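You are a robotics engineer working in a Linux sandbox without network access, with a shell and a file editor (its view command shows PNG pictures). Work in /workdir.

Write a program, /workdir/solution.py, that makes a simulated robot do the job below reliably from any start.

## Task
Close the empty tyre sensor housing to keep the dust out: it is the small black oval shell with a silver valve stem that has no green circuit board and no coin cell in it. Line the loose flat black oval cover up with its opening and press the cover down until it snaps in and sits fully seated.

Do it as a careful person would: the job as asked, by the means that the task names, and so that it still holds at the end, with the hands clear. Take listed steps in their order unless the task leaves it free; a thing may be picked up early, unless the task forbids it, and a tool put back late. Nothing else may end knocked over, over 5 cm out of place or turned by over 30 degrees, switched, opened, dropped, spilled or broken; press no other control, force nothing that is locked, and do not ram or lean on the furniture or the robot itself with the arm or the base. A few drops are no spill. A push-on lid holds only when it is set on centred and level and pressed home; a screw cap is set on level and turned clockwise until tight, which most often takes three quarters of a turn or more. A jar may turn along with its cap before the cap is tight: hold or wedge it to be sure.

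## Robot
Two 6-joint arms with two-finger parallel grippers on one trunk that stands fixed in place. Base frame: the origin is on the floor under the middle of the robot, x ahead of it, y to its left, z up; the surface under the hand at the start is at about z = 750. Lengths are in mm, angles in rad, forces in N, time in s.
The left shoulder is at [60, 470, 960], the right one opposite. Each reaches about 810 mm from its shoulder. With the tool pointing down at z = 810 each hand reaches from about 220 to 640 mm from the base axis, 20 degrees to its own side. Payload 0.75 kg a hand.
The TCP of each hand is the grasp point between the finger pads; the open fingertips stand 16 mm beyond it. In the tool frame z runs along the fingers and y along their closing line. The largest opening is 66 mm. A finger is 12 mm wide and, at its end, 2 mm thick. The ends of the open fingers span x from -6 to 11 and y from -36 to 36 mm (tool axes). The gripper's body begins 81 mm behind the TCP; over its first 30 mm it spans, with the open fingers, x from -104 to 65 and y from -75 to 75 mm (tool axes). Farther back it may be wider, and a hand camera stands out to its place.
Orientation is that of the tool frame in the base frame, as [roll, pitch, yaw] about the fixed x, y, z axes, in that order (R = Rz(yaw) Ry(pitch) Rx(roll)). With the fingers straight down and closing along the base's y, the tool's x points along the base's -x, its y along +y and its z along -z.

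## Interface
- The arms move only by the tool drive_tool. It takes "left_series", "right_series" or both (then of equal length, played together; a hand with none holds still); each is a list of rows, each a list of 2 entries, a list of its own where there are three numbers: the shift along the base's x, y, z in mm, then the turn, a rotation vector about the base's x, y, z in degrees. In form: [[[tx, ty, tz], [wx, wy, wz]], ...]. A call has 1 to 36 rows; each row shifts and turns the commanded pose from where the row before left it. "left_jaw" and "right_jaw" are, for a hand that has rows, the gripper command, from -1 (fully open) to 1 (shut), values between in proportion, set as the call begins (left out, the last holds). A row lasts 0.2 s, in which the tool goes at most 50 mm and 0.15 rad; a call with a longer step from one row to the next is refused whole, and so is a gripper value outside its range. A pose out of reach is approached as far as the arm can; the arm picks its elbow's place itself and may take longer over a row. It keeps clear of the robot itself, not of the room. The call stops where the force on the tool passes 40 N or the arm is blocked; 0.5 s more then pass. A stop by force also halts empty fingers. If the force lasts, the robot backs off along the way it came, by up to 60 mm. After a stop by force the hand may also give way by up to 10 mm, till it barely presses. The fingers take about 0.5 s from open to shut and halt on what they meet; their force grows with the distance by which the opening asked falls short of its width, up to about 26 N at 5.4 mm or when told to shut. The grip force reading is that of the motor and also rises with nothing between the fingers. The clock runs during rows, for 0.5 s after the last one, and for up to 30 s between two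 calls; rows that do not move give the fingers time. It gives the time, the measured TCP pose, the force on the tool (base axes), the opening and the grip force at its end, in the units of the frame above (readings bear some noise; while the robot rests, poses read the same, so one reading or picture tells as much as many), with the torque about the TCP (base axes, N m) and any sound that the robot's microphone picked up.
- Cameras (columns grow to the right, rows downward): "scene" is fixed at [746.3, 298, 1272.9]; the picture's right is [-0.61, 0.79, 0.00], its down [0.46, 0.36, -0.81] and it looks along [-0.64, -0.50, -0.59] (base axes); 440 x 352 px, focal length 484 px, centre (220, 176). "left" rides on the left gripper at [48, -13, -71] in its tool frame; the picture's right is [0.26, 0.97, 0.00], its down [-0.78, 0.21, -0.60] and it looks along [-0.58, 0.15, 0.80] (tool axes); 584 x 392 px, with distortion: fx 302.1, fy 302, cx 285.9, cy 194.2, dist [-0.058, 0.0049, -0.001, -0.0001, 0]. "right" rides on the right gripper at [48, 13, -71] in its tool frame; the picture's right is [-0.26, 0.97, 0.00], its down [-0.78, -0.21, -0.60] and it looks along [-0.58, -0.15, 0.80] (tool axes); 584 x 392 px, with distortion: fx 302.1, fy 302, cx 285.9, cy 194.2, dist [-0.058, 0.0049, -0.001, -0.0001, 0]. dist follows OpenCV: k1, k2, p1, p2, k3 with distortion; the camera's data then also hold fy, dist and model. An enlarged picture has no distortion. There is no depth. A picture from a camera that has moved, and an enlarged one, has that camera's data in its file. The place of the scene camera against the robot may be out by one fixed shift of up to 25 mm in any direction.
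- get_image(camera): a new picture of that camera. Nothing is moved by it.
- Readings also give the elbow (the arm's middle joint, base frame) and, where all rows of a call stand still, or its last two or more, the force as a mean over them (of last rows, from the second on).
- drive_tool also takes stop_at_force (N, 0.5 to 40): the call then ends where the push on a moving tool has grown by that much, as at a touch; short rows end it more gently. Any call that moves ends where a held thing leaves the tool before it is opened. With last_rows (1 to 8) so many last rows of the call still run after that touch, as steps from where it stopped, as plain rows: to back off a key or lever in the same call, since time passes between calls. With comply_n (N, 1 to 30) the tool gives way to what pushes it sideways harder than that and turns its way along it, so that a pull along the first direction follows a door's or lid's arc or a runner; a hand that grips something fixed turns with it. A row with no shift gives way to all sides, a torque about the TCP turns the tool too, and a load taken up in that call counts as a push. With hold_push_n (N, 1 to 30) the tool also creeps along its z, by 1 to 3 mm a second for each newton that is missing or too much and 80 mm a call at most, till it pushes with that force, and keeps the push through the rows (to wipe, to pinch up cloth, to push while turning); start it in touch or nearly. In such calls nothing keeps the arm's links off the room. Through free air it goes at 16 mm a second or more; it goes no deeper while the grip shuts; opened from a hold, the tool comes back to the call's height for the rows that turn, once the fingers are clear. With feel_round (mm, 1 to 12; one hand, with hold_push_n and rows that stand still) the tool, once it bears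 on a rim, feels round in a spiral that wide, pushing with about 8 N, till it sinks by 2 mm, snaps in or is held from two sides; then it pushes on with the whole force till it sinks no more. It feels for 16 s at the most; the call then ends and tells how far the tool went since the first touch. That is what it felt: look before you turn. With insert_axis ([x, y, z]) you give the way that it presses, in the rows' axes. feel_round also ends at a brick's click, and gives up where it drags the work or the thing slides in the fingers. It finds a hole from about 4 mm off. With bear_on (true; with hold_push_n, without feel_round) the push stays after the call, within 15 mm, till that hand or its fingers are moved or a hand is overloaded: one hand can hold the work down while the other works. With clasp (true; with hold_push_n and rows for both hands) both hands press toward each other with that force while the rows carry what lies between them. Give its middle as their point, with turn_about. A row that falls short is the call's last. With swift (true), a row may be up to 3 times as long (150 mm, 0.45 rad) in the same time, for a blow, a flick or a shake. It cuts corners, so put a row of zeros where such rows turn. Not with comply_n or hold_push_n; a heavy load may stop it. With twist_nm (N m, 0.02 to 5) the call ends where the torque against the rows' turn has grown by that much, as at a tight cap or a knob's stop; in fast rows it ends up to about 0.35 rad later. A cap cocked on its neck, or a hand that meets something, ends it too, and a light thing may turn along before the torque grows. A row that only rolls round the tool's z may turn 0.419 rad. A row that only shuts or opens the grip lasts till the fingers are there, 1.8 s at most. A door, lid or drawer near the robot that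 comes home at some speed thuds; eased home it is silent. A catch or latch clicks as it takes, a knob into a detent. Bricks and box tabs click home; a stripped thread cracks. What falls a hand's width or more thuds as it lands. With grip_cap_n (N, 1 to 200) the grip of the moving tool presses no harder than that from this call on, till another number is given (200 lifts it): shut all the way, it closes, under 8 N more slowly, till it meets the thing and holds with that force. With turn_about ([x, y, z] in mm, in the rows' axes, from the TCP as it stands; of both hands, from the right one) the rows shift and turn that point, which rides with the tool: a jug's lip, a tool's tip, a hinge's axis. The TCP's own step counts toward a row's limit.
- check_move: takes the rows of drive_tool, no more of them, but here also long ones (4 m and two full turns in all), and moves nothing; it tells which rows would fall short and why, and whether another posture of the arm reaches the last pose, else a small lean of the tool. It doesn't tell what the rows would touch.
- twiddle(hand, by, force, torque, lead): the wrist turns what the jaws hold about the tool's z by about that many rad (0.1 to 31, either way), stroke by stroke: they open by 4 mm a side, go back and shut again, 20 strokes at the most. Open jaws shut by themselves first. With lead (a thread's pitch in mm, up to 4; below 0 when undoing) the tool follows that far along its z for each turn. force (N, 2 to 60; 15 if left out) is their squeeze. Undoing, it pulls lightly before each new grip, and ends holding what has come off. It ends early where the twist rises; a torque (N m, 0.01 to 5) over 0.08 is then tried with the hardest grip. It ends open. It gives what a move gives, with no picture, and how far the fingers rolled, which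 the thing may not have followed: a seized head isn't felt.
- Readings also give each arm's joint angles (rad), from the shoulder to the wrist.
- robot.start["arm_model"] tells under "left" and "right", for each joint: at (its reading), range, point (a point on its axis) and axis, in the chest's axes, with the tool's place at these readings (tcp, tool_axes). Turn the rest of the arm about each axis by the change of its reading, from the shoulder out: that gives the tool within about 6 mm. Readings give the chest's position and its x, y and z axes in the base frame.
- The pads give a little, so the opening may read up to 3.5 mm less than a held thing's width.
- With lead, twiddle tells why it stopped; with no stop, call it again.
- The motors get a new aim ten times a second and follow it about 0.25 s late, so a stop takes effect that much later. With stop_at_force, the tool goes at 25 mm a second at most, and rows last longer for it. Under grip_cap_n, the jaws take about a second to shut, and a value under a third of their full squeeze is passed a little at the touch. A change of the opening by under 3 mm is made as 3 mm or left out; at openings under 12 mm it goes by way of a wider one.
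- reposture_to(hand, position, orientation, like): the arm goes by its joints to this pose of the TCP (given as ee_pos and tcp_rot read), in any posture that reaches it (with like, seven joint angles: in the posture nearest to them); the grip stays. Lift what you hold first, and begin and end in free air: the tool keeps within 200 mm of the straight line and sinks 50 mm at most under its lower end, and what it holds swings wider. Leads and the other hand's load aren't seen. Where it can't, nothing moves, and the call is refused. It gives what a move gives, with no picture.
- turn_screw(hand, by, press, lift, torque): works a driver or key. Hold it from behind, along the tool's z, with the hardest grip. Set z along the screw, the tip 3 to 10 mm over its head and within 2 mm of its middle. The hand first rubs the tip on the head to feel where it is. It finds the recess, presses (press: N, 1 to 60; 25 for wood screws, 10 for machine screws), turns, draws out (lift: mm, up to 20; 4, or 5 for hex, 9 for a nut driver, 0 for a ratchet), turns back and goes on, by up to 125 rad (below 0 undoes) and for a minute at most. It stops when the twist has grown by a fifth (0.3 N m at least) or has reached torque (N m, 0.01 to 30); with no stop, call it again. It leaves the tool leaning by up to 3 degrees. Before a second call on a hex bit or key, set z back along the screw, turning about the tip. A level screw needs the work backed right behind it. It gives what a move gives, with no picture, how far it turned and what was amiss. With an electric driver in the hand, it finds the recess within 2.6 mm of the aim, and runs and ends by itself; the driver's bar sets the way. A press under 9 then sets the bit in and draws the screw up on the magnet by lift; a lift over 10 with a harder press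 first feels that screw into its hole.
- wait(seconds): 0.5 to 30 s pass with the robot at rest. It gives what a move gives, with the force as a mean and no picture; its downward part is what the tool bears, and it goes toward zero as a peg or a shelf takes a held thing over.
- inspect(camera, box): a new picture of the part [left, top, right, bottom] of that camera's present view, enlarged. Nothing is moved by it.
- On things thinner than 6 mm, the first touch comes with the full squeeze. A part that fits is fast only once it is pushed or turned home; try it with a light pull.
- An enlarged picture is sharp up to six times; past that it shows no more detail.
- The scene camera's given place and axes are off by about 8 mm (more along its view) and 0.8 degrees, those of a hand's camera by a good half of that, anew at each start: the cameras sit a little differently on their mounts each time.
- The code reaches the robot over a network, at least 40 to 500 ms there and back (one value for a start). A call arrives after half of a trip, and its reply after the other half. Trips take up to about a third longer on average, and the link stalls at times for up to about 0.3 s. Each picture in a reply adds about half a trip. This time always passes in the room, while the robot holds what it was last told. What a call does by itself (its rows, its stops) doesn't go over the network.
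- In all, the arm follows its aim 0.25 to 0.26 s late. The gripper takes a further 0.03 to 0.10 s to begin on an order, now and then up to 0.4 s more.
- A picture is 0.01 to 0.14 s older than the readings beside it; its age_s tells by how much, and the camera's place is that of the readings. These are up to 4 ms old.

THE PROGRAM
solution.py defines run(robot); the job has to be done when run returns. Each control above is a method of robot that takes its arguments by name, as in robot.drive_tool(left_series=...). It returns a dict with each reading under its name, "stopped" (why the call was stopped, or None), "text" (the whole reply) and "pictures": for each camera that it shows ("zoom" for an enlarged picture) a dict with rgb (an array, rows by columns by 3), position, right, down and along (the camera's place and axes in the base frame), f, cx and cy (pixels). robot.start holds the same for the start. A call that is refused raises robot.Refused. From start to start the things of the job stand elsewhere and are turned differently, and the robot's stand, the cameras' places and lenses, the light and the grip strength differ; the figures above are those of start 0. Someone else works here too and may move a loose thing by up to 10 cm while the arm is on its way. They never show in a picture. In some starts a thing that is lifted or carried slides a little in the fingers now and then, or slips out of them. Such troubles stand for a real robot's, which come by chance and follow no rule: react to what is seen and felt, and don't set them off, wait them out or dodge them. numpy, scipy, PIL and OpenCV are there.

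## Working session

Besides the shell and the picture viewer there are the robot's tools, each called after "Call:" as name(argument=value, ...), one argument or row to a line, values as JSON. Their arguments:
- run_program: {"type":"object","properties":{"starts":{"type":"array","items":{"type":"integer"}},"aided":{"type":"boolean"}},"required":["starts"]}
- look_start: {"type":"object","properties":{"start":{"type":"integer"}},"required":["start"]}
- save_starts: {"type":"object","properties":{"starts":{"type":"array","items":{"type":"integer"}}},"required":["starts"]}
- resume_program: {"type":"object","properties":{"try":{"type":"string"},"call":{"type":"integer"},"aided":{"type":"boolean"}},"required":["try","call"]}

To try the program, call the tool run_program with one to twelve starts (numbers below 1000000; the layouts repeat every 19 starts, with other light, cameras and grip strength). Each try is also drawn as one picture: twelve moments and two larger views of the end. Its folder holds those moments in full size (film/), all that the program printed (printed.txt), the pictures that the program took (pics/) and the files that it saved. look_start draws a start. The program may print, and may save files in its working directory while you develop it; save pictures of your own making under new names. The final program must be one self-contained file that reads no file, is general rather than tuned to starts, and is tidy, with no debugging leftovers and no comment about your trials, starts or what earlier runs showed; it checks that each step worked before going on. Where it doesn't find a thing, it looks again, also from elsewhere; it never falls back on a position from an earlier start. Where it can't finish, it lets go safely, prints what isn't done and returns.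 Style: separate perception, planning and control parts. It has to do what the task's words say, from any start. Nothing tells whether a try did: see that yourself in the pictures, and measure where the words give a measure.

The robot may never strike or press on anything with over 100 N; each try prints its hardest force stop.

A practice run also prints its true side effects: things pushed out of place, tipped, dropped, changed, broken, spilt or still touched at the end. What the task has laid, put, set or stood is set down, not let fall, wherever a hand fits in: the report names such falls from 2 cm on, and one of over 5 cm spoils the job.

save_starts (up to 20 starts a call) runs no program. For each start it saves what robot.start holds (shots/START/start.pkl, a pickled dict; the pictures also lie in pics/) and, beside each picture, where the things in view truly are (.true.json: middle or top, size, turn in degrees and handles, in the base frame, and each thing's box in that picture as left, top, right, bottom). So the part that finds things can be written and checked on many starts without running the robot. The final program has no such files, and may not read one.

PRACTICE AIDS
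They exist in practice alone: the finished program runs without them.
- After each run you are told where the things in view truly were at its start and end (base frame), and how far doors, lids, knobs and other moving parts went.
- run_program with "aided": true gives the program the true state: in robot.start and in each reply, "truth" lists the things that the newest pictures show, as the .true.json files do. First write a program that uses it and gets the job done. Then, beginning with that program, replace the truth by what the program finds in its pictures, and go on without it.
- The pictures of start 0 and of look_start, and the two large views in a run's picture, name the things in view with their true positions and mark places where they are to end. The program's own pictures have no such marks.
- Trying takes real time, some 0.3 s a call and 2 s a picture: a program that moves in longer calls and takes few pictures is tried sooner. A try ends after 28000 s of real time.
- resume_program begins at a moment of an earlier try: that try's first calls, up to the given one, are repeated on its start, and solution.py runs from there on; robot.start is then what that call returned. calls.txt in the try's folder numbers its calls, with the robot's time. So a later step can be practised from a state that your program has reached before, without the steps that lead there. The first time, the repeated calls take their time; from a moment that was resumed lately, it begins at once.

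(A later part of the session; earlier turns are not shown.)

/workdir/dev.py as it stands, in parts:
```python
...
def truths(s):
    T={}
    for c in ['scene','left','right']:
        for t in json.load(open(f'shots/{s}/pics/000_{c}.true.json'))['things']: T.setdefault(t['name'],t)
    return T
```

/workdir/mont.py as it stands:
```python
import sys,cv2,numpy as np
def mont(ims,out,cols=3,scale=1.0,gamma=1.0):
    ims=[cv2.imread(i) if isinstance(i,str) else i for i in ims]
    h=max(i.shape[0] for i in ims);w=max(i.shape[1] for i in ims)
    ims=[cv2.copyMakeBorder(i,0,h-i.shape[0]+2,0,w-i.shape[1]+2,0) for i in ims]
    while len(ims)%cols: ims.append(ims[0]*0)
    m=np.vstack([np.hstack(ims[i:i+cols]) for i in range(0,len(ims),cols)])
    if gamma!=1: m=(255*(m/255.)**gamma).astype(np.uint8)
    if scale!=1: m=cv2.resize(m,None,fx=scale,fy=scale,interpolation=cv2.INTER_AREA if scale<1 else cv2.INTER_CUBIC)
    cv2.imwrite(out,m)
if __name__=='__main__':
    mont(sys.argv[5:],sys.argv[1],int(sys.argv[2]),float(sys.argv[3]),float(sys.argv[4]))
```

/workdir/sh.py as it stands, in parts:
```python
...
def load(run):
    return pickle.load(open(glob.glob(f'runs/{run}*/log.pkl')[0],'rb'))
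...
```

View /workdir/v/a.png

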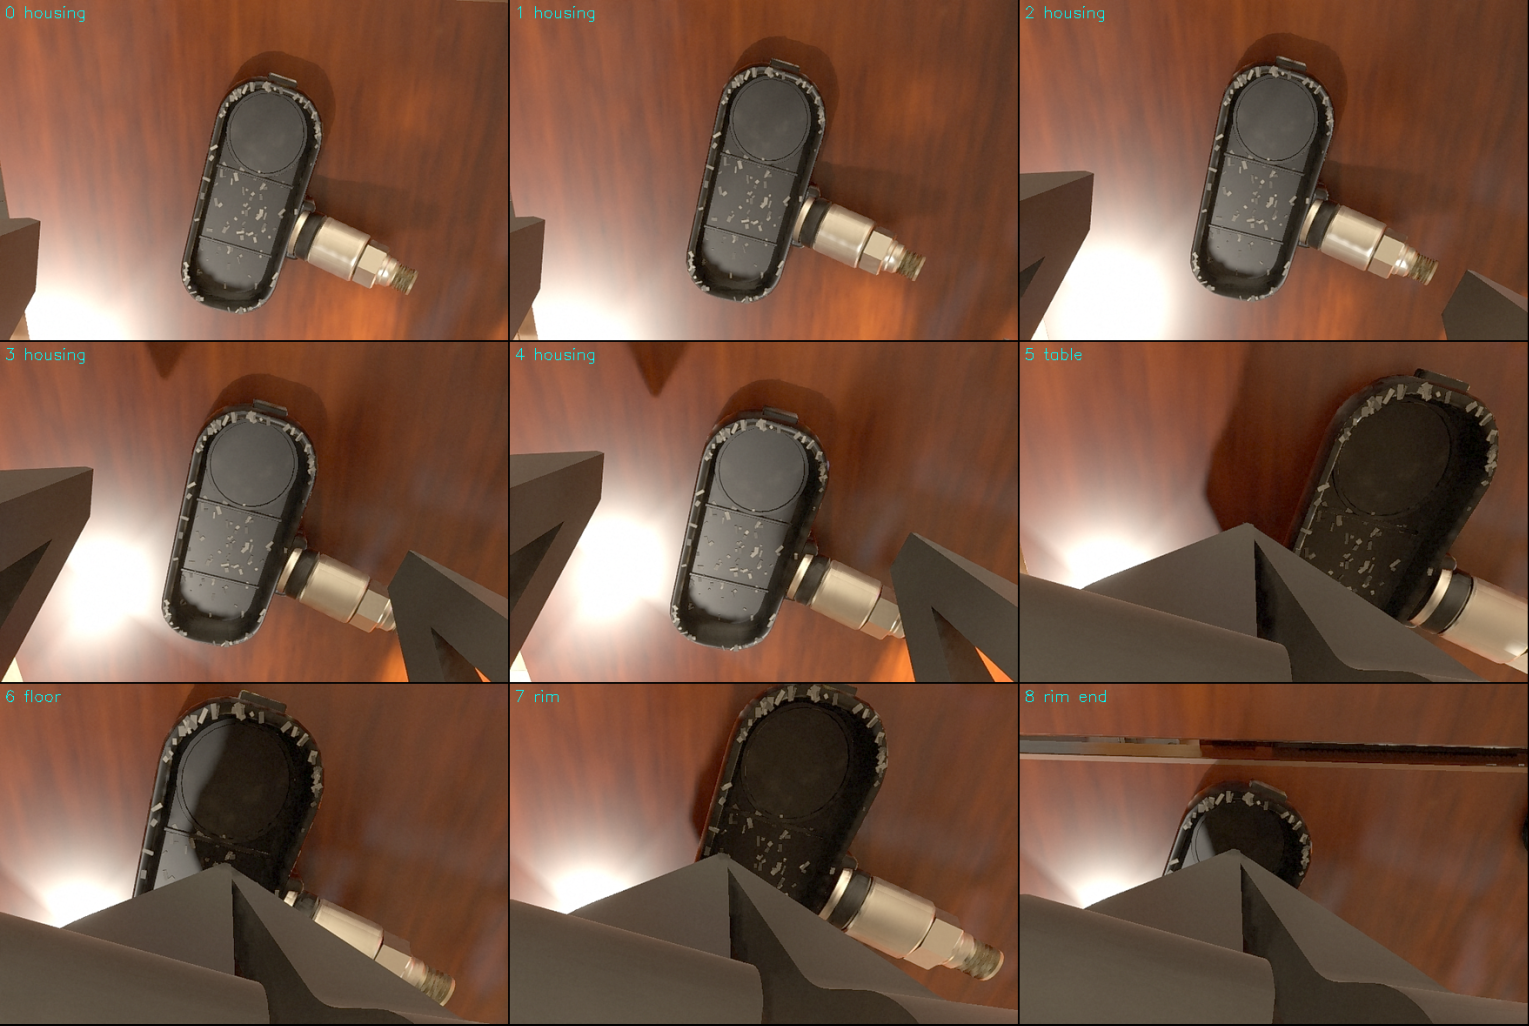

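```bash
cd /workdir && ls && cat mk.sh && cat src/a_geom.py && cat src/b_vision.py
```

```text
an1.py
an2.py
an3.py
an4.py
an5.py
an6.py
calcover.py
calf.py
calh.py
dev.py
hs.pkl
kin.py
lib0.py
mk.sh
mont.py
pics
runs
sfm.pkl
sfm.py
sfm2.pkl
sfm2.py
sfm3.pkl
sfm3.py
sh.py
shots
solution.py
src
start0
t1.py
t2.py
t3.py
t4.py
t5.py
v
vis0.py
x1.py
x2.py
x3.py
x4.py
x5.py
x6.py
x7.py
xlib.py
#!/bin/bash
cat src/[a-d]_*.py xlib.py "$1" > solution.py
import cv2
import numpy as np
from scipy.spatial.transform import Rotation

# ---------------------------------------------------------------- geometry

X, Y, Z = np.eye(3)


def frame(position=(0, 0, 0), rotation=None):
    """A rigid transform as a 4 x 4 matrix."""
    result = np.eye(4)
    result[:3, 3] = position
    if rotation is not None:
        result[:3, :3] = rotation
    return result


def turn(axis, degrees):
    return frame(rotation=Rotation.from_rotvec(axis * degrees, degrees=True).as_matrix())


def shift(x=0.0, y=0.0, z=0.0):
    return frame((x, y, z))


def inverse(pose):
    return frame(-pose[:3, :3].T @ pose[:3, 3], pose[:3, :3].T)


def apply(pose, points):
    return np.asarray(points) @ pose[:3, :3].T + pose[:3, 3]


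def from_vector(vector):
    """A transform from a shift in mm and a rotation vector in degrees."""
    return frame(vector[:3], cv2.Rodrigues(np.radians(vector[3:]))[0])


def to_vector(pose):
    return np.r_[pose[:3, 3], Rotation.from_matrix(pose[:3, :3]).as_rotvec(degrees=True)]


def difference(target, current):
    """The shift (mm) and turn (degrees) along the base axes from one pose to another."""
    return to_vector(frame(target[:3, 3] - current[:3, 3], target[:3, :3] @ current[:3, :3].T))


def heading(pose):
    return np.degrees(np.arctan2(pose[1, 0], pose[0, 0]))


def oval(length, width, radius, height):
    """Points round a level rectangle with rounded corners."""
    angle = np.linspace(0, np.pi / 2, 12)
    corner = np.c_[length / 2 - radius * (1 - np.cos(angle)), width / 2 - radius * (1 - np.sin(angle))]
    ring = np.vstack([corner, corner[::-1] * [-1, 1], -corner, corner[::-1] * [1, -1]])
    return np.c_[ring, np.full(len(ring), height)]


def oval_distance(points, length, width, radius):
    """How far points lie outside such a rectangle (negative inside), seen from above."""
    beyond = np.abs(points[..., :2]) - [length / 2 - radius, width / 2 - radius]
    return np.linalg.norm(np.maximum(beyond, 0), axis=-1) + np.minimum(beyond.max(axis=-1), 0) - radius


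# ---------------------------------------------------------------- the parts and the gripper

# A part's frame lies in the middle of its top, x along its length and z up.
# The housing's valve stem points along its +y.
TABLE_HEIGHT = 750.0
COVER = (65.0, 27.8, 11.1)
COVER_HEIGHT = 2.6
RIM = (66.8, 29.6, 12.0)
HOUSING_HEIGHT = 11.0
HOUSING_DEPTH = 7.9


def solid(outline, layers):
    """The corners of a convex body, from an outline and pairs of height and inset."""
    length, width, radius = outline
    return np.vstack([oval(length - 2 * inset, width - 2 * inset, radius - inset, height)
                      for height, inset in layers])


COVER_BODY = solid(COVER, [(0, 0), (-0.9, 0), (-2.0, 0.8)])
HOUSING_BODY = solid(RIM, [(-0.2, 0), (-3, 0.4), (-8, 1.3), (-10.5, 2.6)])

# The frame between the fingertips, in the tool frame: z up along the fingers, x toward the camera.
TIPS = shift(5.5, 0, 16) @ turn(X, 180)
FULL_OPENING = 66.0


# ---------------------------------------------------------------- perception

class View:
    """A picture and the pose of its camera."""

    def __init__(self, picture, camera):
        self.rgb = np.asarray(picture["rgb"], np.float32)
        self.camera = camera
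        self.focal = np.array([picture["f"], picture.get("fy", picture["f"])], float)
        self.centre = np.array([picture["cx"], picture["cy"]], float) - 0.5
        self.radial = np.array(picture.get("dist", (0, 0)), float)[:2]
        self.size = np.array(self.rgb.shape[1::-1])
        red, green = self.rgb[..., 0], self.rgb[..., 1]
        # Near 0 on black plastic and near 1 on the table, which is red or, in glare, bright.
        self.table = np.maximum(np.clip((red - green) / (red + green + 15) / 0.35, 0, 1),
                                np.clip((red - 170) / 80, 0, 1))
        self.contrast = self.table + 0.2 * np.log(red + 10)

    def project(self, pose, points):
        """The pixels of points that are given in the frame `pose`."""
        local = apply(inverse(self.camera) @ pose, points)
        flat = local[..., :2] / np.maximum(local[..., 2:], 1e-3)
        square = np.minimum((flat ** 2).sum(axis=-1, keepdims=True), 2.5)
        return flat * (1 + self.radial[0] * square + self.radial[1] * square ** 2) * self.focal + self.centre

    def shows(self, pixels, margin=0):
        return np.all((pixels >= margin) & (pixels <= self.size - 1 - margin), axis=-1)

    def scale(self, pose):
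        """Pixels per mm at the origin of `pose`."""
        return self.focal[0] / max((inverse(self.camera) @ pose)[2, 3], 1.0)

    def sample(self, image, pixels):
        pixels = pixels.astype(np.float32)
        return cv2.remap(image, pixels[..., 0], pixels[..., 1], cv2.INTER_LINEAR, borderValue=(np.nan,) * 4)


def grid(half_x, half_y, step, height=0.0):
    """Points of a level raster round the origin; columns run along x and rows along y."""
    x, y = np.meshgrid(np.arange(-half_x, half_x + step / 2, step), np.arange(-half_y, half_y + step / 2, step))
    return np.dstack([x, y, np.full_like(x, height, float)])


def peak_offset(before, at, after):
    """Where the parabola through three samples has its top, in samples from the middle one."""
    return np.clip(0.5 * (before - after) / np.minimum(before - 2 * at + after, -1e-6), -0.5, 0.5)


def edge_profiles(view, pixels, normals, reach):
    """How strongly the picture steps from black plastic to table, along each normal."""
    steps = np.arange(-np.ceil(reach) - 4, np.ceil(reach) + 4.1, 0.5)
    tangents = np.c_[-normals[:, 1], normals[:, 0]]
    lines = pixels[:, None] + steps[None, :, None] * normals[:, None]
    values = np.mean([view.sample(view.contrast, lines + k * tangents[:, None]) for k in range(-2, 3)], axis=0)
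    kernel = np.arange(-7, 8) * 0.5
    kernel = kernel * np.exp(-0.5 * (kernel / 1.3) ** 2)
    kernel /= kernel[kernel > 0].sum()
    return steps[7:-7], np.nan_to_num(np.lib.stride_tricks.sliding_window_view(values, 15, axis=1) @ kernel)


def find_edges(view, pixels, normals, reach):
    """The edge nearest to each pixel along its normal, and whether there is one."""
    steps, strength = edge_profiles(view, pixels, normals, reach)
    best = np.argmax((strength * np.exp(-0.5 * (steps / reach) ** 2))[:, 1:-1], axis=1) + 1
    before, at, after = (strength[np.arange(len(best)), best + k] for k in (-1, 0, 1))
    offset = steps[best] + 0.5 * peak_offset(before, at, after)
    return pixels + offset[:, None] * normals, (at >= before) & (at >= after) & (at > 0.15)


def silhouette(view, pose, body, count=160):
    """Evenly spread points of a convex body's outline, and their outward normals in the picture."""
    pixels = view.project(pose, body)
    hull = cv2.convexHull(pixels.astype(np.float32), returnPoints=False)[:, 0]
    hull = np.r_[hull, hull[0]]
    sides = np.diff(pixels[hull], axis=0)
    lengths = np.linalg.norm(sides, axis=1) + 1e-9
    way = np.r_[0, np.cumsum(lengths)]
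    places = (np.arange(count) + 0.5) / count * way[-1]
    side = np.searchsorted(way, places) - 1
    part = ((places - way[side]) / lengths[side])[:, None]
    points = body[hull[side]] * (1 - part) + body[hull[side + 1]] * part
    return points, np.c_[sides[side, 1], -sides[side, 0]] / lengths[side, None]


def solve(residuals, prior, start, noise):
    """Robust least squares; `prior` gives residuals that are already scaled by their spread."""
    values = np.array(start, float)
    nudges = np.eye(len(values)) * 1e-3
    for _ in range(6):
        misfit, pull = residuals(values) / noise, prior(values)
        slope = np.array([residuals(values + d) / noise - misfit for d in nudges]).T / 1e-3
        pull_slope = np.array([prior(values + d) - pull for d in nudges]).T / 1e-3
        weighted = slope.T / (1 + (misfit / 2) ** 2)
        step = np.linalg.solve(weighted @ slope + pull_slope.T @ pull_slope, weighted @ misfit + pull_slope.T @ pull)
        values -= step
        if np.abs(step).max() < 0.005:
            break
    return values


def fit_outline(view, body, guess, spread, reaches, usable=None):
    """Fit a body's outline to the picture; gives its pose and the share of the outline that was found.

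    `spread` tells how far the guess may be off along and about its own axes (mm, degrees), and
    `reaches` how far to search in each round (mm).
    """
    values, scale, share = np.zeros(6), view.scale(guess), 0.0
    for reach in reaches:
        reach = max(reach * scale, 2.0)
        pose = guess @ from_vector(values)
        points, normals = silhouette(view, pose, body)
        if usable:
            keep = usable(points)
            points, normals = points[keep], normals[keep]
        total = len(points)
        edges, found = find_edges(view, view.project(pose, points), normals, reach)
        if found.sum() < 12:
            return pose, 0.0
        points, normals, edges = points[found], normals[found], edges[found]

        def residuals(v):
            return ((view.project(guess @ from_vector(v), points) - edges) * normals).sum(axis=1)

        values = solve(residuals, lambda v: v / spread, values, max(reach / 5, 0.6))
        share = np.sum(np.abs(residuals(values)) < max(1.2, 0.3 * scale)) / total
    return guess @ from_vector(values), share


def finger_edges(opening):
    """Points along three edges at the end of each finger, in the frame between the fingertips."""
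    lines = np.array([[(5.2, -0.2, 0), (-5.9, -0.2, 0)],
                      [(-5.9, -0.2, 0), (-13.7, 2.1, 22)],
                      [(8.7, 9.4, 22), (4.6, -1.1, 0)]]) + [0, opening / 2, 0]
    lines = np.vstack([lines, lines[:, ::-1] * [1, -1, 1]])
    part = np.linspace(0.1, 0.9, 12)[None, :, None]
    return lines[:, :1] * (1 - part) + lines[:, 1:] * part


def locate_camera(views, opening):
    """Where a hand's camera truly sits, from the fingers in pictures with different backgrounds.

    The views are posed in the frame between the fingertips; so is the result.
    """
    view = views[0]
    view.contrast = np.mean([np.log(other.rgb + 8) @ np.float32([1.3, -0.35, -0.65]) for other in views], axis=0)
    lines = finger_edges(opening)
    points = lines.reshape(-1, 3)
    along = np.diff(view.project(frame(), lines[:, [0, -1]]), axis=1)[:, 0]
    normals = np.c_[along[:, 1], -along[:, 0]] / np.linalg.norm(along, axis=1)[:, None]
    normals = np.repeat(normals, lines.shape[1], axis=0)
    smooth = cv2.GaussianBlur(view.contrast, (0, 0), 1.5)
    span = np.arange(-14, 14.1, 1.0)
    trials = np.array(np.meshgrid(span, span, span)).reshape(3, -1).T
    pixels = view.project(frame(), points[None] + trials[:, None])
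    step = view.sample(smooth, pixels + 2 * normals) - view.sample(smooth, pixels - 2 * normals)
    offset = trials[np.argmax(np.clip(np.nan_to_num(step), -0.2, 0.5).sum(axis=1))]
    for reach in (5, 4, 3, 2.5):
        edges, found = find_edges(view, view.project(shift(*offset), points), normals, reach)

        def residuals(v):
            return ((view.project(shift(*v), points) - edges) * normals).sum(axis=1)[found]

        offset = solve(residuals, lambda v: v / 5, offset, 0.5)
    return shift(*-offset) @ view.camera, np.sum(np.abs(residuals(offset)) < 1) / len(points)


def finger_mask(view, tips, opening):
    """The pixels that the fingers hide, with a small margin."""
    section = np.array([(5.6, -0.6, -0.4), (-6.3, -0.6, -0.4), (5.6, 2.4, -0.4), (-6.3, 2.4, -0.4),
                        (14, -0.6, 50), (-25, -0.6, 50), (14, 26, 50), (-25, 26, 50)]) + [0, opening / 2, 0]
    mask = np.zeros(view.rgb.shape[:2], np.uint8)
    for side in (1, -1):
        pixels = view.project(tips, section * [1, side, 1])
        cv2.fillConvexPoly(mask, cv2.convexHull(np.round(pixels).astype(np.int32)), 1)
    return mask > 0


def search_oval(view, plane, outline, reach, angles, step=1.0):
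    """How much every place and turn on a plane looks like a black oval on the table.

    Gives the raster of places, the best score at each and the angle that goes with it.
    """
    half = np.ceil((outline[0] / 2 + 6) / step) * step
    places = grid(reach[0] + half, reach[1] + half, step)
    top = np.nan_to_num(view.sample(view.table, view.project(plane, places)), nan=0.5) - 0.5
    scores = []
    for angle in angles:
        distance = oval_distance(apply(turn(Z, -angle), grid(half, half, step)), *outline)
        inside = (distance < 0) * np.where(distance > -5, 3.0, 1.0)
        outside = 1.0 * ((distance > 0) & (distance < 5))
        kernel = outside / outside.sum() - inside / inside.sum()
        scores.append(cv2.matchTemplate(top, kernel.astype(np.float32), cv2.TM_CCORR))
    border = int(half / step)
    return places[border:-border, border:-border], np.max(scores, axis=0), np.array(angles)[np.argmax(scores, axis=0)]
```

```bash
cd /workdir && cat src/c_arm.py && cat xlib.py && cat x5.py && cat sh.py && cat dev.py
```

```text
# ---------------------------------------------------------------- control

JOINTS = [0, 1, 3, 4, 5, 6]
STILL = [[0.0, 0.0, 0.0], [0.0, 0.0, 0.0]]


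class Linkage:
    """The kinematics of one arm."""

    def __init__(self, start, side):
        model = start["arm_model"][side]
        chest = frame(start["chest position"], np.array(start["chest axes"]).T)
        self.rest = np.array(model["at"])[JOINTS]
        self.limits = np.array(model["range"])[JOINTS]
        self.points = apply(chest, np.array(model["point"])[JOINTS])
        self.axes = np.array(model["axis"])[JOINTS] @ chest[:3, :3].T
        self.axes /= np.linalg.norm(self.axes, axis=1, keepdims=True)
        rotation = Rotation.from_matrix(chest[:3, :3] @ np.array(model["tool_axes"]).T).as_matrix()
        self.tool = frame(apply(chest, model["tcp"]), rotation)

    def forward(self, joints):
        """The tool's pose, and how it shifts (mm) and turns (degrees) for each rad of each joint."""
        pose, axes, points = frame(), [], []
        for axis, point, angle in zip(self.axes, self.points, joints - self.rest):
            axes.append(pose[:3, :3] @ axis)
            points.append(apply(pose, point))
            rotation = cv2.Rodrigues(axis * angle)[0]
            pose = pose @ frame(point - rotation @ point, rotation)
        pose = pose @ self.tool
        return pose, np.vstack([np.cross(axes, pose[:3, 3] - np.array(points)).T, np.degrees(axes).T])

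    def joints_for(self, pose, joints):
        """The joint angles near `joints` that come closest to a pose."""
        weights = np.array([1, 1, 1, 3.5, 3.5, 3.5])
        for _ in range(40):
            reached, jacobian = self.forward(joints)
            error, jacobian = difference(pose, reached) * weights, jacobian * weights[:, None]
            if np.abs(error).max() < 1e-3:
                break
            step = np.linalg.solve(jacobian.T @ jacobian + 4 * np.eye(6), jacobian.T @ error)
            joints = joints + step * min(1.0, 0.4 / np.abs(step).max())
        return joints


class Arm:
    """Moves one hand to poses of the frame between its fingertips, in spite of sag and friction."""

    FRICTION = np.array([2, 17, 7, 2, 3, 2]) * 1e-3
    SAG = np.array([0, -24, -8, 0, 0, 0]) * 1e-3

    def __init__(self, robot, side):
        self.robot, self.side = robot, side
        self.linkage = Linkage(robot.start, side)
        self.skew = frame()
        self.bias = self.SAG.copy()
        self.read(robot.start)
        self.command = None

    def read(self, reply):
        self.reply = reply
        rotation = Rotation.from_euler("xyz", reply[self.side + "_tcp_rot"]).as_matrix()
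        self.tool = frame(reply[self.side + "_ee_pos"], rotation)
        self.opening = reply[self.side + "_opening"]
        self.joints = self.linkage.joints_for(self.tool, np.array(reply[self.side + "_joint angles"])[JOINTS])

    @property
    def tips(self):
        """The pose of the fingertips; `skew` is how far the hand is truly turned from its reading."""
        read = self.tool @ TIPS
        return frame(read[:3, 3], self.skew[:3, :3] @ read[:3, :3])

    def tool_for(self, tips):
        return frame(tips[:3, 3], self.skew[:3, :3].T @ tips[:3, :3]) @ inverse(TIPS)

    def anchor(self):
        """Make the commanded pose known again. Only in free air."""
        self.command = self.tool
        self.read(self.robot.reposture_to(hand=self.side, position=self.reply[self.side + "_ee_pos"],
                                          orientation=self.reply[self.side + "_tcp_rot"],
                                          like=self.reply[self.side + "_joint angles"]))

    def drive(self, rows, opening=None, **options):
        options[self.side + "_series"] = rows
        if opening is not None:
            options[self.side + "_jaw"] = float(np.clip(1 - 2 * opening / FULL_OPENING, -1, 1))
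        self.read(self.robot.drive_tool(**options))
        return self.reply

    def glide(self, command, pace=40.0, **options):
        """Take the commanded pose along a straight line, by at most `pace` mm a row."""
        step = difference(command, self.command)
        count = int(np.ceil(max(np.linalg.norm(step[:3]) / pace, np.linalg.norm(step[3:]) / 8, 1)))
        rows = [[list(step[:3] / count), list(step[3:] / count)]] * count + [STILL]
        self.command = command
        for first in range(0, len(rows), 36):
            self.drive(rows[first:first + 36], **options)

    def push_joints(self, change, **options):
        """Turn the joints by `change`, leading each through its friction, and learn from the outcome."""
        before = self.joints
        lead = self.FRICTION * np.clip(change / np.array([0.3, 0.3, 0.3, 1, 1, 1]) * 1e3, -1, 1)
        self.glide(self.linkage.forward(before + change + self.bias + lead)[0], **options)
        self.bias += np.clip(0.7 * (before + change - self.joints), -0.01, 0.01)

    def travel(self, tips, **options):
        """Go to within a few mm of a pose."""
        self.push_joints(self.linkage.joints_for(self.tool_for(tips), self.joints) - self.joints, **options)

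    def nudge(self, tips):
        """One small step toward a pose, which spares the sticky large joints where it can."""
        weights = np.array([10, 10, 4, 2.6, 2.6, 9])
        error = difference(tips, self.tips)
        jacobian = self.linkage.forward(self.joints)[1]
        jacobian[:3] += np.cross(np.radians(jacobian[3:]).T, self.tips[:3, 3] - self.tool[:3, 3]).T
        used = np.ones(6, bool)
        for joint, least in ((1, 1e-3), (2, 0.8e-3), (0, 0.3e-3), (0, 0)):
            slope = jacobian * weights[:, None] * used
            change = np.linalg.solve(slope.T @ slope + 1e4 * np.eye(6), slope.T @ (weights * error))
            used[joint] &= abs(change[joint]) >= least
        self.push_joints(0.8 * change)

    def settle(self, tips, sideways, height, degrees, tries=12):
        """Nudge until the pose is met within the given tolerances; tells whether it was."""
        for attempt in range(tries + 1):
            error = difference(tips, self.tips)
            if np.hypot(*error[:2]) < sideways and abs(error[2]) < height and np.abs(error[3:]).max() < degrees:
                return True
            if attempt < tries:
                self.nudge(tips)
        return False

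    def grip(self, opening):
        return self.drive([STILL] * 3, opening)

    def bear_down(self, force, rows):
        """Creep along the fingers until they press with `force`."""
        return self.drive([STILL] * rows, hold_push_n=force)

    def withdraw(self, height):
        """Rise from a touch and make the commanded pose known again."""
        self.glide(shift(z=height) @ self.command, pace=10)
        self.anchor()

import pickle
np.set_printoptions(precision=2,suppress=True,linewidth=170)
LOG=[]
def campose(p):
    return frame(p['position'],Rotation.from_matrix(np.array([p['right'],p['down'],p['along']]).T).as_matrix())
def tru(r,name):
    for t in r.get('truth',[]):
        if t['name']==name:return t
def pose_of(t,z): return shift(t['centre'][0],t['centre'][1],z)@turn(Z,t['yaw'])
def snap(arm,box=None,tag=''):
    if box is None: r=arm.robot.get_image(camera=arm.side);p=r['pictures'][arm.side]
    else: r=arm.robot.inspect(camera=arm.side,box=[int(b) for b in box]);p=r['pictures']['zoom']
    LOG.append(dict(tag=tag,pic=p,tips=arm.tips,tool=arm.tool,cam=arm.cam,opening=arm.opening,truth=r.get('truth'),side=arm.side))
    v=View(p,arm.tips@arm.cam);v.table[finger_mask(v,arm.tips,arm.opening)]=np.nan;v.reply=r
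    return v
def zoom(arm,pose,half=(42,24),tag=''):
    v=View(arm.robot.start['pictures'][arm.side] if 'pictures' in arm.robot.start and arm.side in arm.robot.start['pictures'] else WIDE,arm.tips@arm.cam)
    uv=v.project(pose,[[x*half[0],y*half[1],0] for x in(-1,1) for y in(-1,1)])
    lo,hi=np.clip(uv.min(0),0,v.size-30),np.clip(uv.max(0),30,v.size)
    return snap(arm,np.r_[lo,hi],tag)
WIDE=dict(rgb=np.zeros((392,584,3)),f=302.1,cx=285.9,cy=194.2,dist=[-.058,.0049])
def best(view,guess,outline,reach,angles):
    P,S,A=search_oval(view,guess,outline,(reach,reach),angles);i=np.unravel_index(S.argmax(),S.shape)
    return guess@shift(*P[i])@turn(Z,A[i]),S[i]
def level(pose): return shift(*pose[:3,3])@turn(Z,heading(pose))
def untilt(arm,obj):
    c=frame(rotation=(level(obj)@inverse(obj))[:3,:3]);rel=inverse(arm.tips)@obj;arm.skew=c@arm.skew;return arm.tips@rel
def dump(): pickle.dump(LOG,open('log.pkl','wb'))
def extra(r):
    return [l for l in r['text'].split('\n') if not any(l.startswith(k) for k in('time','left_','right_','chest','left joints','right joints'))],r['stopped']
def lean(arm):
    for h in ('left','right'): pass
def see_cover(arm,guess,reach,tag='cover'):
    v=zoom(arm,guess,(40+reach,20+reach),tag);g,s=best(v,guess,COVER,reach,np.arange(-12,13,3))
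    c,q=fit_outline(v,COVER_BODY,g,np.array([3,3,8,3,3,3]),(3,1.5,.7,.5),usable=lambda P:True|(P[:,0]>0))
    print(tag,round(s,2),round(q,2),to_vector(inverse(arm.tips)@c),to_vector(c));return c
def see_housing(arm,guess,reach,tag='housing'):
    v=zoom(arm,guess,(40+reach,22+reach),tag);g,s=best(v,guess,RIM,reach,np.arange(-12,13,3))
    c,q=fit_outline(v,HOUSING_BODY,g,np.array([3,3,8,.5,.5,3]),(3,1.5,.7,.5),usable=lambda P:~((P[:,1]>0)&(np.abs(P[:,0]-2)<12)))
    LOG[-1]['fit']=c
    print(tag,round(s,2),round(q,2),to_vector(inverse(arm.tips)@c),to_vector(c));return c
def press(a,H,forces=(4,10,13,16,19)):
    a.travel(H@shift(0,0,20),opening=0);a.grip(0)
    a.travel(H@shift(0,0,8));a.settle(H@shift(0,0,4),.8,1,1);zoom(a,H,tag='over')
    inward=np.r_[a.linkage.points[1,:2]-H[:2,3],0];inward/=np.linalg.norm(inward);last=4
    for f in forces:
        r=a.drive([[list(inward*.45*(f-last)/4),[0,0,0]]]*4+[STILL]*4,hold_push_n=f);last=f
        print(f,to_vector(inverse(H)@a.tips),r[a.side+'_mean force'],extra(r))
        if 'snap' in r['text'] or r['stopped']:break
    zoom(a,H,tag=f'press {f}')
    a.drive([[list(-inward*.45*f/3+[0,0,12]),[0,0,0]]]*3+[[[0,0,15],[0,0,0]]]*2);a.anchor()
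    a.grip(66);a.travel(H@shift(10,0,25));v=zoom(a,H,tag='after');print(tru(v.reply,'sensor cover'))
def run(robot):
  try:
    a=Arm(robot,'left');p=robot.start['pictures']['left'];a.cam=shift(-3.6,1.8,-3)@inverse(a.tips)@campose(p);a.anchor()
    b=Arm(robot,'right');b.anchor();b.travel(shift(230,-380,900)@turn(Z,180));a.read(b.reply)
    C=pose_of(tru(robot.start,'sensor cover'),752.6);H=shift(312,29,763)@turn(Z,83.5);a.skew=turn(X,1)@turn(Y,-3)
    a.travel(H@shift(19,0,120));a.travel(H@shift(19,0,40));H=see_housing(a,H,10)
    for z in (20,12):
        a.travel(H@shift(19,0,z));H=see_housing(a,H,6)
    a.travel(H@shift(19,0,100));skew=a.skew
    a.travel(C@shift(30,0,110)@turn(Z,-90));a.travel(C@shift(30,0,100));C=untilt(a,see_cover(a,C,25))
    a.travel(C@shift(20,0,40),opening=46);C=untilt(a,see_cover(a,C,10))
    a.travel(C@shift(20,0,14));C=untilt(a,see_cover(a,C,6))
    print(a.settle(C@shift(20,0,5),.7,1.5,.7));C=see_cover(a,C,3)
    a.bear_down(3,8);print(to_vector(inverse(C)@a.tips))
    a.grip(0);print(a.opening,to_vector(inverse(C)@a.tips));G=inverse(a.tips)@C
    a.withdraw(40)
    v=zoom(a,a.tips@G,tag='held');c,q=fit_outline(v,COVER_BODY,a.tips@G,np.array([2,2,1,2,2,3]),(2,1,.5),usable=lambda P:(P[:,0]<-5)|(P[:,0]>26))
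    G=inverse(a.tips)@c;print('held',q,to_vector(G),to_vector(a.skew));a.skew=skew
    a.travel(shift(z=40)@a.tips);a.travel(shift(z=10)@a.tips@turn(Z,-90))
    H=level(H)
    a.travel(H@shift(0,0,50)@inverse(G))
    for z in (20,10):
        a.travel(H@shift(0,0,z)@inverse(G));zoom(a,H,(40,25),tag=str(z))
    print(a.settle(H@shift(0,0,7)@inverse(G),.4,.7,.3));zoom(a,H,(40,25),tag='7')
    print(a.settle(H@shift(0,0,4.5)@inverse(G),.3,.5,.3));zoom(a,H,(40,25),tag='4')
    print(to_vector(inverse(H)@a.tips@G));a.push_joints(np.zeros(6));print(to_vector(inverse(H)@a.tips@G));zoom(a,H,(40,25),tag='relaxed')
    a.grip(33);print(to_vector(inverse(H)@a.tips@G));zoom(a,H,(40,25),tag='released')
    a.travel(shift(z=25)@a.tips);a.grip(60);zoom(a,H,tag='before')
    press(a,H@shift(z=2.5))
  finally: dump()
from dev import *
import os
def load(run):
    return pickle.load(open(glob.glob(f'runs/{run}*/log.pkl')[0],'rb'))
def img(e,g=.65):
    im=np.ascontiguousarray((255*(e['pic']['rgb'][:,:,::-1]/255.)**g).astype(np.uint8))
    cv2.putText(im,e['tag'],(5,20),0,.6,(255,255,0),1);return im
if __name__=='__main__':
    L=load(sys.argv[1]);sl=eval('np.s_[%s]'%sys.argv[2]) if len(sys.argv)>2 else slice(None)
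    o=[]
    for i,e in list(enumerate(L))[sl]:
        e['tag']=f'{i} '+e['tag'];im=img(e)
        if 'fit' in e and len(sys.argv)>5:
            v=View(e['pic'],e['tips']@e['cam']);draw(v,v.project(e['fit'],oval(*RIM,0)),im=im)
        o.append(im)
    mont(o,'v/a.png',int(sys.argv[3]) if len(sys.argv)>3 else 3,float(sys.argv[4]) if len(sys.argv)>4 else .85)
import pickle,json,glob,sys
src=''.join(open(f).read() for f in sorted(glob.glob('/workdir/src/[a-d]_*.py')))
exec(src)
from mont import mont
np.set_printoptions(precision=2,suppress=True,linewidth=170)
def campose(p):
    return frame(p['position'],Rotation.from_matrix(np.array([p['right'],p['down'],p['along']]).T).as_matrix())
def toolpose(r,h): return frame(r[h+'_ee_pos'],Rotation.from_euler('xyz',r[h+'_tcp_rot']).as_matrix())
def draw(view,uv,col=(0,255,0),im=None,r=12):
    if im is None: im=np.ascontiguousarray((255*(view.rgb[:,:,::-1]/255.)**.6).astype(np.uint8))
    for u in np.reshape(uv,(-1,2)): cv2.circle(im,(int(u[0]*16),int(u[1]*16)),r,col,-1,cv2.LINE_AA,4)
    return im
def truths(s):
    T={}
    for c in ['scene','left','right']:
        for t in json.load(open(f'shots/{s}/pics/000_{c}.true.json'))['things']: T.setdefault(t['name'],t)
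    return T
```

```bash
cd /workdir && cat t1.py t4.py t5.py mont.py && python3 -c "
from dev import *
for s in range(19):
    T=truths(s); st=pickle.load(open(f'shots/{s}/start.pkl','rb'))
    def f(n):
        t=T.get(n)
        return (np.round(t['centre']).astype(int).tolist(),round(t['yaw'])) if t else None
    if s==0: print(list(T)); print(st.keys())
    names=[n for n in T if 'housing' in n or 'cover' in n or 'sensor' in n]
    print(s,[(n,f(n)) for n in names], np.round(st['pictures']['scene']['position']))
"
```

```text
from dev import *
import time
o=[]
for s in range(19):
    d=pickle.load(open(f'shots/{s}/start.pkl','rb'));r=[]
    for h in('left','right'):
        p=d['pictures'][h];cam=inverse(toolpose(d,h)@TIPS)@campose(p);v=View(p,cam);t=time.time()
        c,q=locate_camera([v],d[h+'_opening']);r+=[c[:3,3]-cam[:3,3],round(q,2)]
        v.camera=c;o.append(draw(v,v.project(frame(),finger_edges(66)))[60:260,100:480])
    print(s,*r,round(time.time()-t,2))
mont(o[:20],'v/a.png',4)
from sh import *
L=load('009');d=pickle.load(open('shots/10/start.pkl','rb'))
ps=[d['pictures']['left'],L[0]['pic'],L[1]['pic']];cam=L[0]['cam']
for k in ([0],[1],[2],[0,1,2]):
    c,q=locate_camera([View(ps[i],cam) for i in k],66);print(k,c[:3,3]-cam[:3,3],q)
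from dev import *
for run in ['007_start10','006_start10']:
  try: L=pickle.load(open(f'runs/{run}/log.pkl','rb'))
  except Exception as e: print(e);continue
  d=pickle.load(open('shots/10/start.pkl','rb'));K=Linkage(d,'left');cmd=toolpose(d,'left');D=[]
  for n,k,r in L:
    if n=='reposture_to':cmd=frame(k['position'],Rotation.from_euler('xyz',k['orientation']).as_matrix())
    if n!='drive_tool' or 'left_series' not in k:continue
    if r['stopped'] or 'hold_push_n' in k: print('break',len(D));break
    for t,w in k['left_series']:cmd=frame(cmd[:3,3]+t,from_vector(np.r_[0,0,0,w])[:3,:3]@cmd[:3,:3])
    q=K.joints_for(toolpose(r,'left'),np.array(r['left_joint angles'])[JOINTS]);qc=K.joints_for(cmd,q);J=K.forward(q)[1]
    tau=J[:3].T@r['left_wrist_force']/1000+np.radians(J[3:]).T@r['left_ft_torque'];D.append(np.r_[qc-q,tau,r['left_ee_pos']])
  D=np.array(D);D=D[np.linalg.norm(D[:,12:]-np.median(D[:,12:],0),axis=1)<40];print(run,len(D))
  for j in range(6):
    p=np.polyfit(D[:,j],D[:,6+j],1);print(j,p,np.std(D[:,j])*1e3,np.std(D[:,6+j]-np.polyval(p,D[:,j])),-p[1]/p[0]*1e3)
import sys,cv2,numpy as np
def mont(ims,out,cols=3,scale=1.0,gamma=1.0):
    ims=[cv2.imread(i) if isinstance(i,str) else i for i in ims]
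    h=max(i.shape[0] for i in ims);w=max(i.shape[1] for i in ims)
    ims=[cv2.copyMakeBorder(i,0,h-i.shape[0]+2,0,w-i.shape[1]+2,0) for i in ims]
    while len(ims)%cols: ims.append(ims[0]*0)
    m=np.vstack([np.hstack(ims[i:i+cols]) for i in range(0,len(ims),cols)])
    if gamma!=1: m=(255*(m/255.)**gamma).astype(np.uint8)
    if scale!=1: m=cv2.resize(m,None,fx=scale,fy=scale,interpolation=cv2.INTER_AREA if scale<1 else cv2.INTER_CUBIC)
    cv2.imwrite(out,m)
if __name__=='__main__':
    mont(sys.argv[5:],sys.argv[1],int(sys.argv[2]),float(sys.argv[3]),float(sys.argv[4]))
['empty sensor housing', 'valve nut', 'sensor cover', 'spares box lid', 'old coin cell', 'sensor board', 'spares box', 'zip bag flap', 'zip bag', 'new coin cell']
dict_keys(['stopped', 'text', 'time', 'left_ee_pos', 'left_tcp_rot', 'left_wrist_force', 'left_ft_torque', 'left_opening', 'left_gripper_force', 'left_joint angles', 'left_elbow', 'right_ee_pos', 'right_tcp_rot', 'right_wrist_force', 'right_ft_torque', 'right_opening', 'right_gripper_force', 'right_joint angles', 'right_elbow', 'chest position', 'chest axes', 'pictures', 'arm_model'])
0 [('empty sensor housing', ([390, -135, 763], 67)), ('sensor cover', ([450, 100, 751], -90)), ('sensor board', ([656, -180, 753], -77))] [ 746.  298. 1273.]
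1 [('empty sensor housing', ([283, -98, 763], 52)), ('sensor cover', ([400, 150, 751], -90)), ('sensor board', ([606, -131, 753], -77))] [ -41. -384. 1380.]
2 [('empty sensor housing', ([418, -16, 763], -87)), ('sensor cover', ([400, 100, 751], -90)), ('sensor board', ([606, -181, 753], -77))] [  25.  369. 1425.]
3 [('empty sensor housing', ([376, -116, 763], 152)), ('sensor cover', ([400, 100, 751], -90)), ('sensor board', ([606, -181, 753], -77)), ('open tyre sensor', ([716, -24, 763], -83))] [ 732.  -15. 1409.]
4 [('empty sensor housing', ([381, -95, 763], -102)), ('sensor cover', ([400, 100, 751], -90)), ('sensor board', ([606, -181, 753], -77)), ('open tyre sensor', ([716, -24, 763], -83))] [ 674.  124. 1448.]
5 [('empty sensor housing', ([326, 21, 763], 22)), ('sensor cover', ([450, 100, 751], -90)), ('sensor board', ([656, -181, 753], -77))] [1111.   97. 1460.]
6 [('empty sensor housing', ([364, -33, 763], 93)), ('sensor cover', ([400, 150, 751], -90)), ('sensor board', ([606, -131, 753], -77))] [ 658.   47. 1441.]
7 [('empty sensor housing', ([482, -4, 763], 31)), ('sensor cover', ([450, 100, 751], -90)), ('sensor board', ([656, -181, 753], -77))] [ 918. -266. 1692.]
8 [('empty sensor housing', ([342, -159, 763], 59)), ('sensor cover', ([400, 50, 751], -90)), ('sensor board', ([606, -231, 753], -77)), ('open tyre sensor', ([716, -74, 763], -83))] [   8. -378. 1437.]
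9 [('empty sensor housing', ([376, -121, 763], -171)), ('sensor cover', ([400, 150, 751], -90)), ('sensor board', ([606, -131, 753], -77)), ('bare sensor board', ([522, -497, 753], -95))] [ 617.  247. 1430.]
10 [('empty sensor housing', ([334, 29, 763], -104)), ('sensor cover', ([400, 100, 751], -90)), ('sensor board', ([606, -181, 753], -77))] [ 662.  270. 1454.]
11 [('empty sensor housing', ([523, -104, 763], 123)), ('sensor cover', ([400, 100, 751], -90)), ('sensor board', ([606, -181, 753], -77)), ('open tyre sensor', ([716, -24, 763], -83))] [ 656.  424. 1400.]
12 [('empty sensor housing', ([462, 0, 763], -20)), ('sensor cover', ([450, 100, 751], -90)), ('sensor board', ([656, -181, 753], -77))] [ 768.   63. 1413.]
13 [('empty sensor housing', ([458, 34, 763], 42)), ('sensor cover', ([400, 150, 751], -90)), ('sensor board', ([606, -131, 753], -77))] [ 794.   -0. 1376.]
14 [('empty sensor housing', ([423, -122, 763], -167)), ('sensor cover', ([400, 100, 751], -90)), ('sensor board', ([606, -180, 753], -77))] [  46.  390. 1394.]
15 [('empty sensor housing', ([512, -93, 763], -15)), ('sensor cover', ([400, 100, 751], -90)), ('sensor board', ([606, -181, 753], -77))] [ 811. -226. 1382.]
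16 [('empty sensor housing', ([370, -152, 763], -121)), ('sensor cover', ([400, 50, 751], -90)), ('sensor board', ([606, -230, 753], -77))] [-391. -489. 1563.]
17 [('empty sensor housing', ([452, -104, 763], 148)), ('sensor cover', ([450, 100, 751], -90)), ('sensor board', ([656, -181, 753], -77))] [ 668. -386. 1363.]
18 [('empty sensor housing', ([397, -160, 763], -141)), ('sensor cover', ([400, 100, 751], -90)), ('sensor board', ([606, -181, 753], -77))] [ 710.  178. 1421.]
```

View /workdir/start0/pics/000_scene.png

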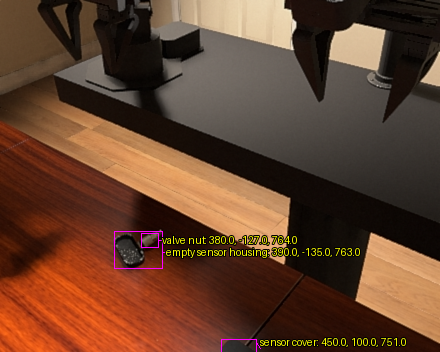

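```bash
cd /workdir && ls runs && python3 sh.py 018 0:18 4 .7
```

```text
002_start0
003_start10
004_start10
005_start10
006_start10
007_start10
008_start10
009_start10
010_start10
011_start10
012_start10
013_start10
014_start10
015_start10
016_start10
017_start10
018_start10
019_start10
020_start10
```

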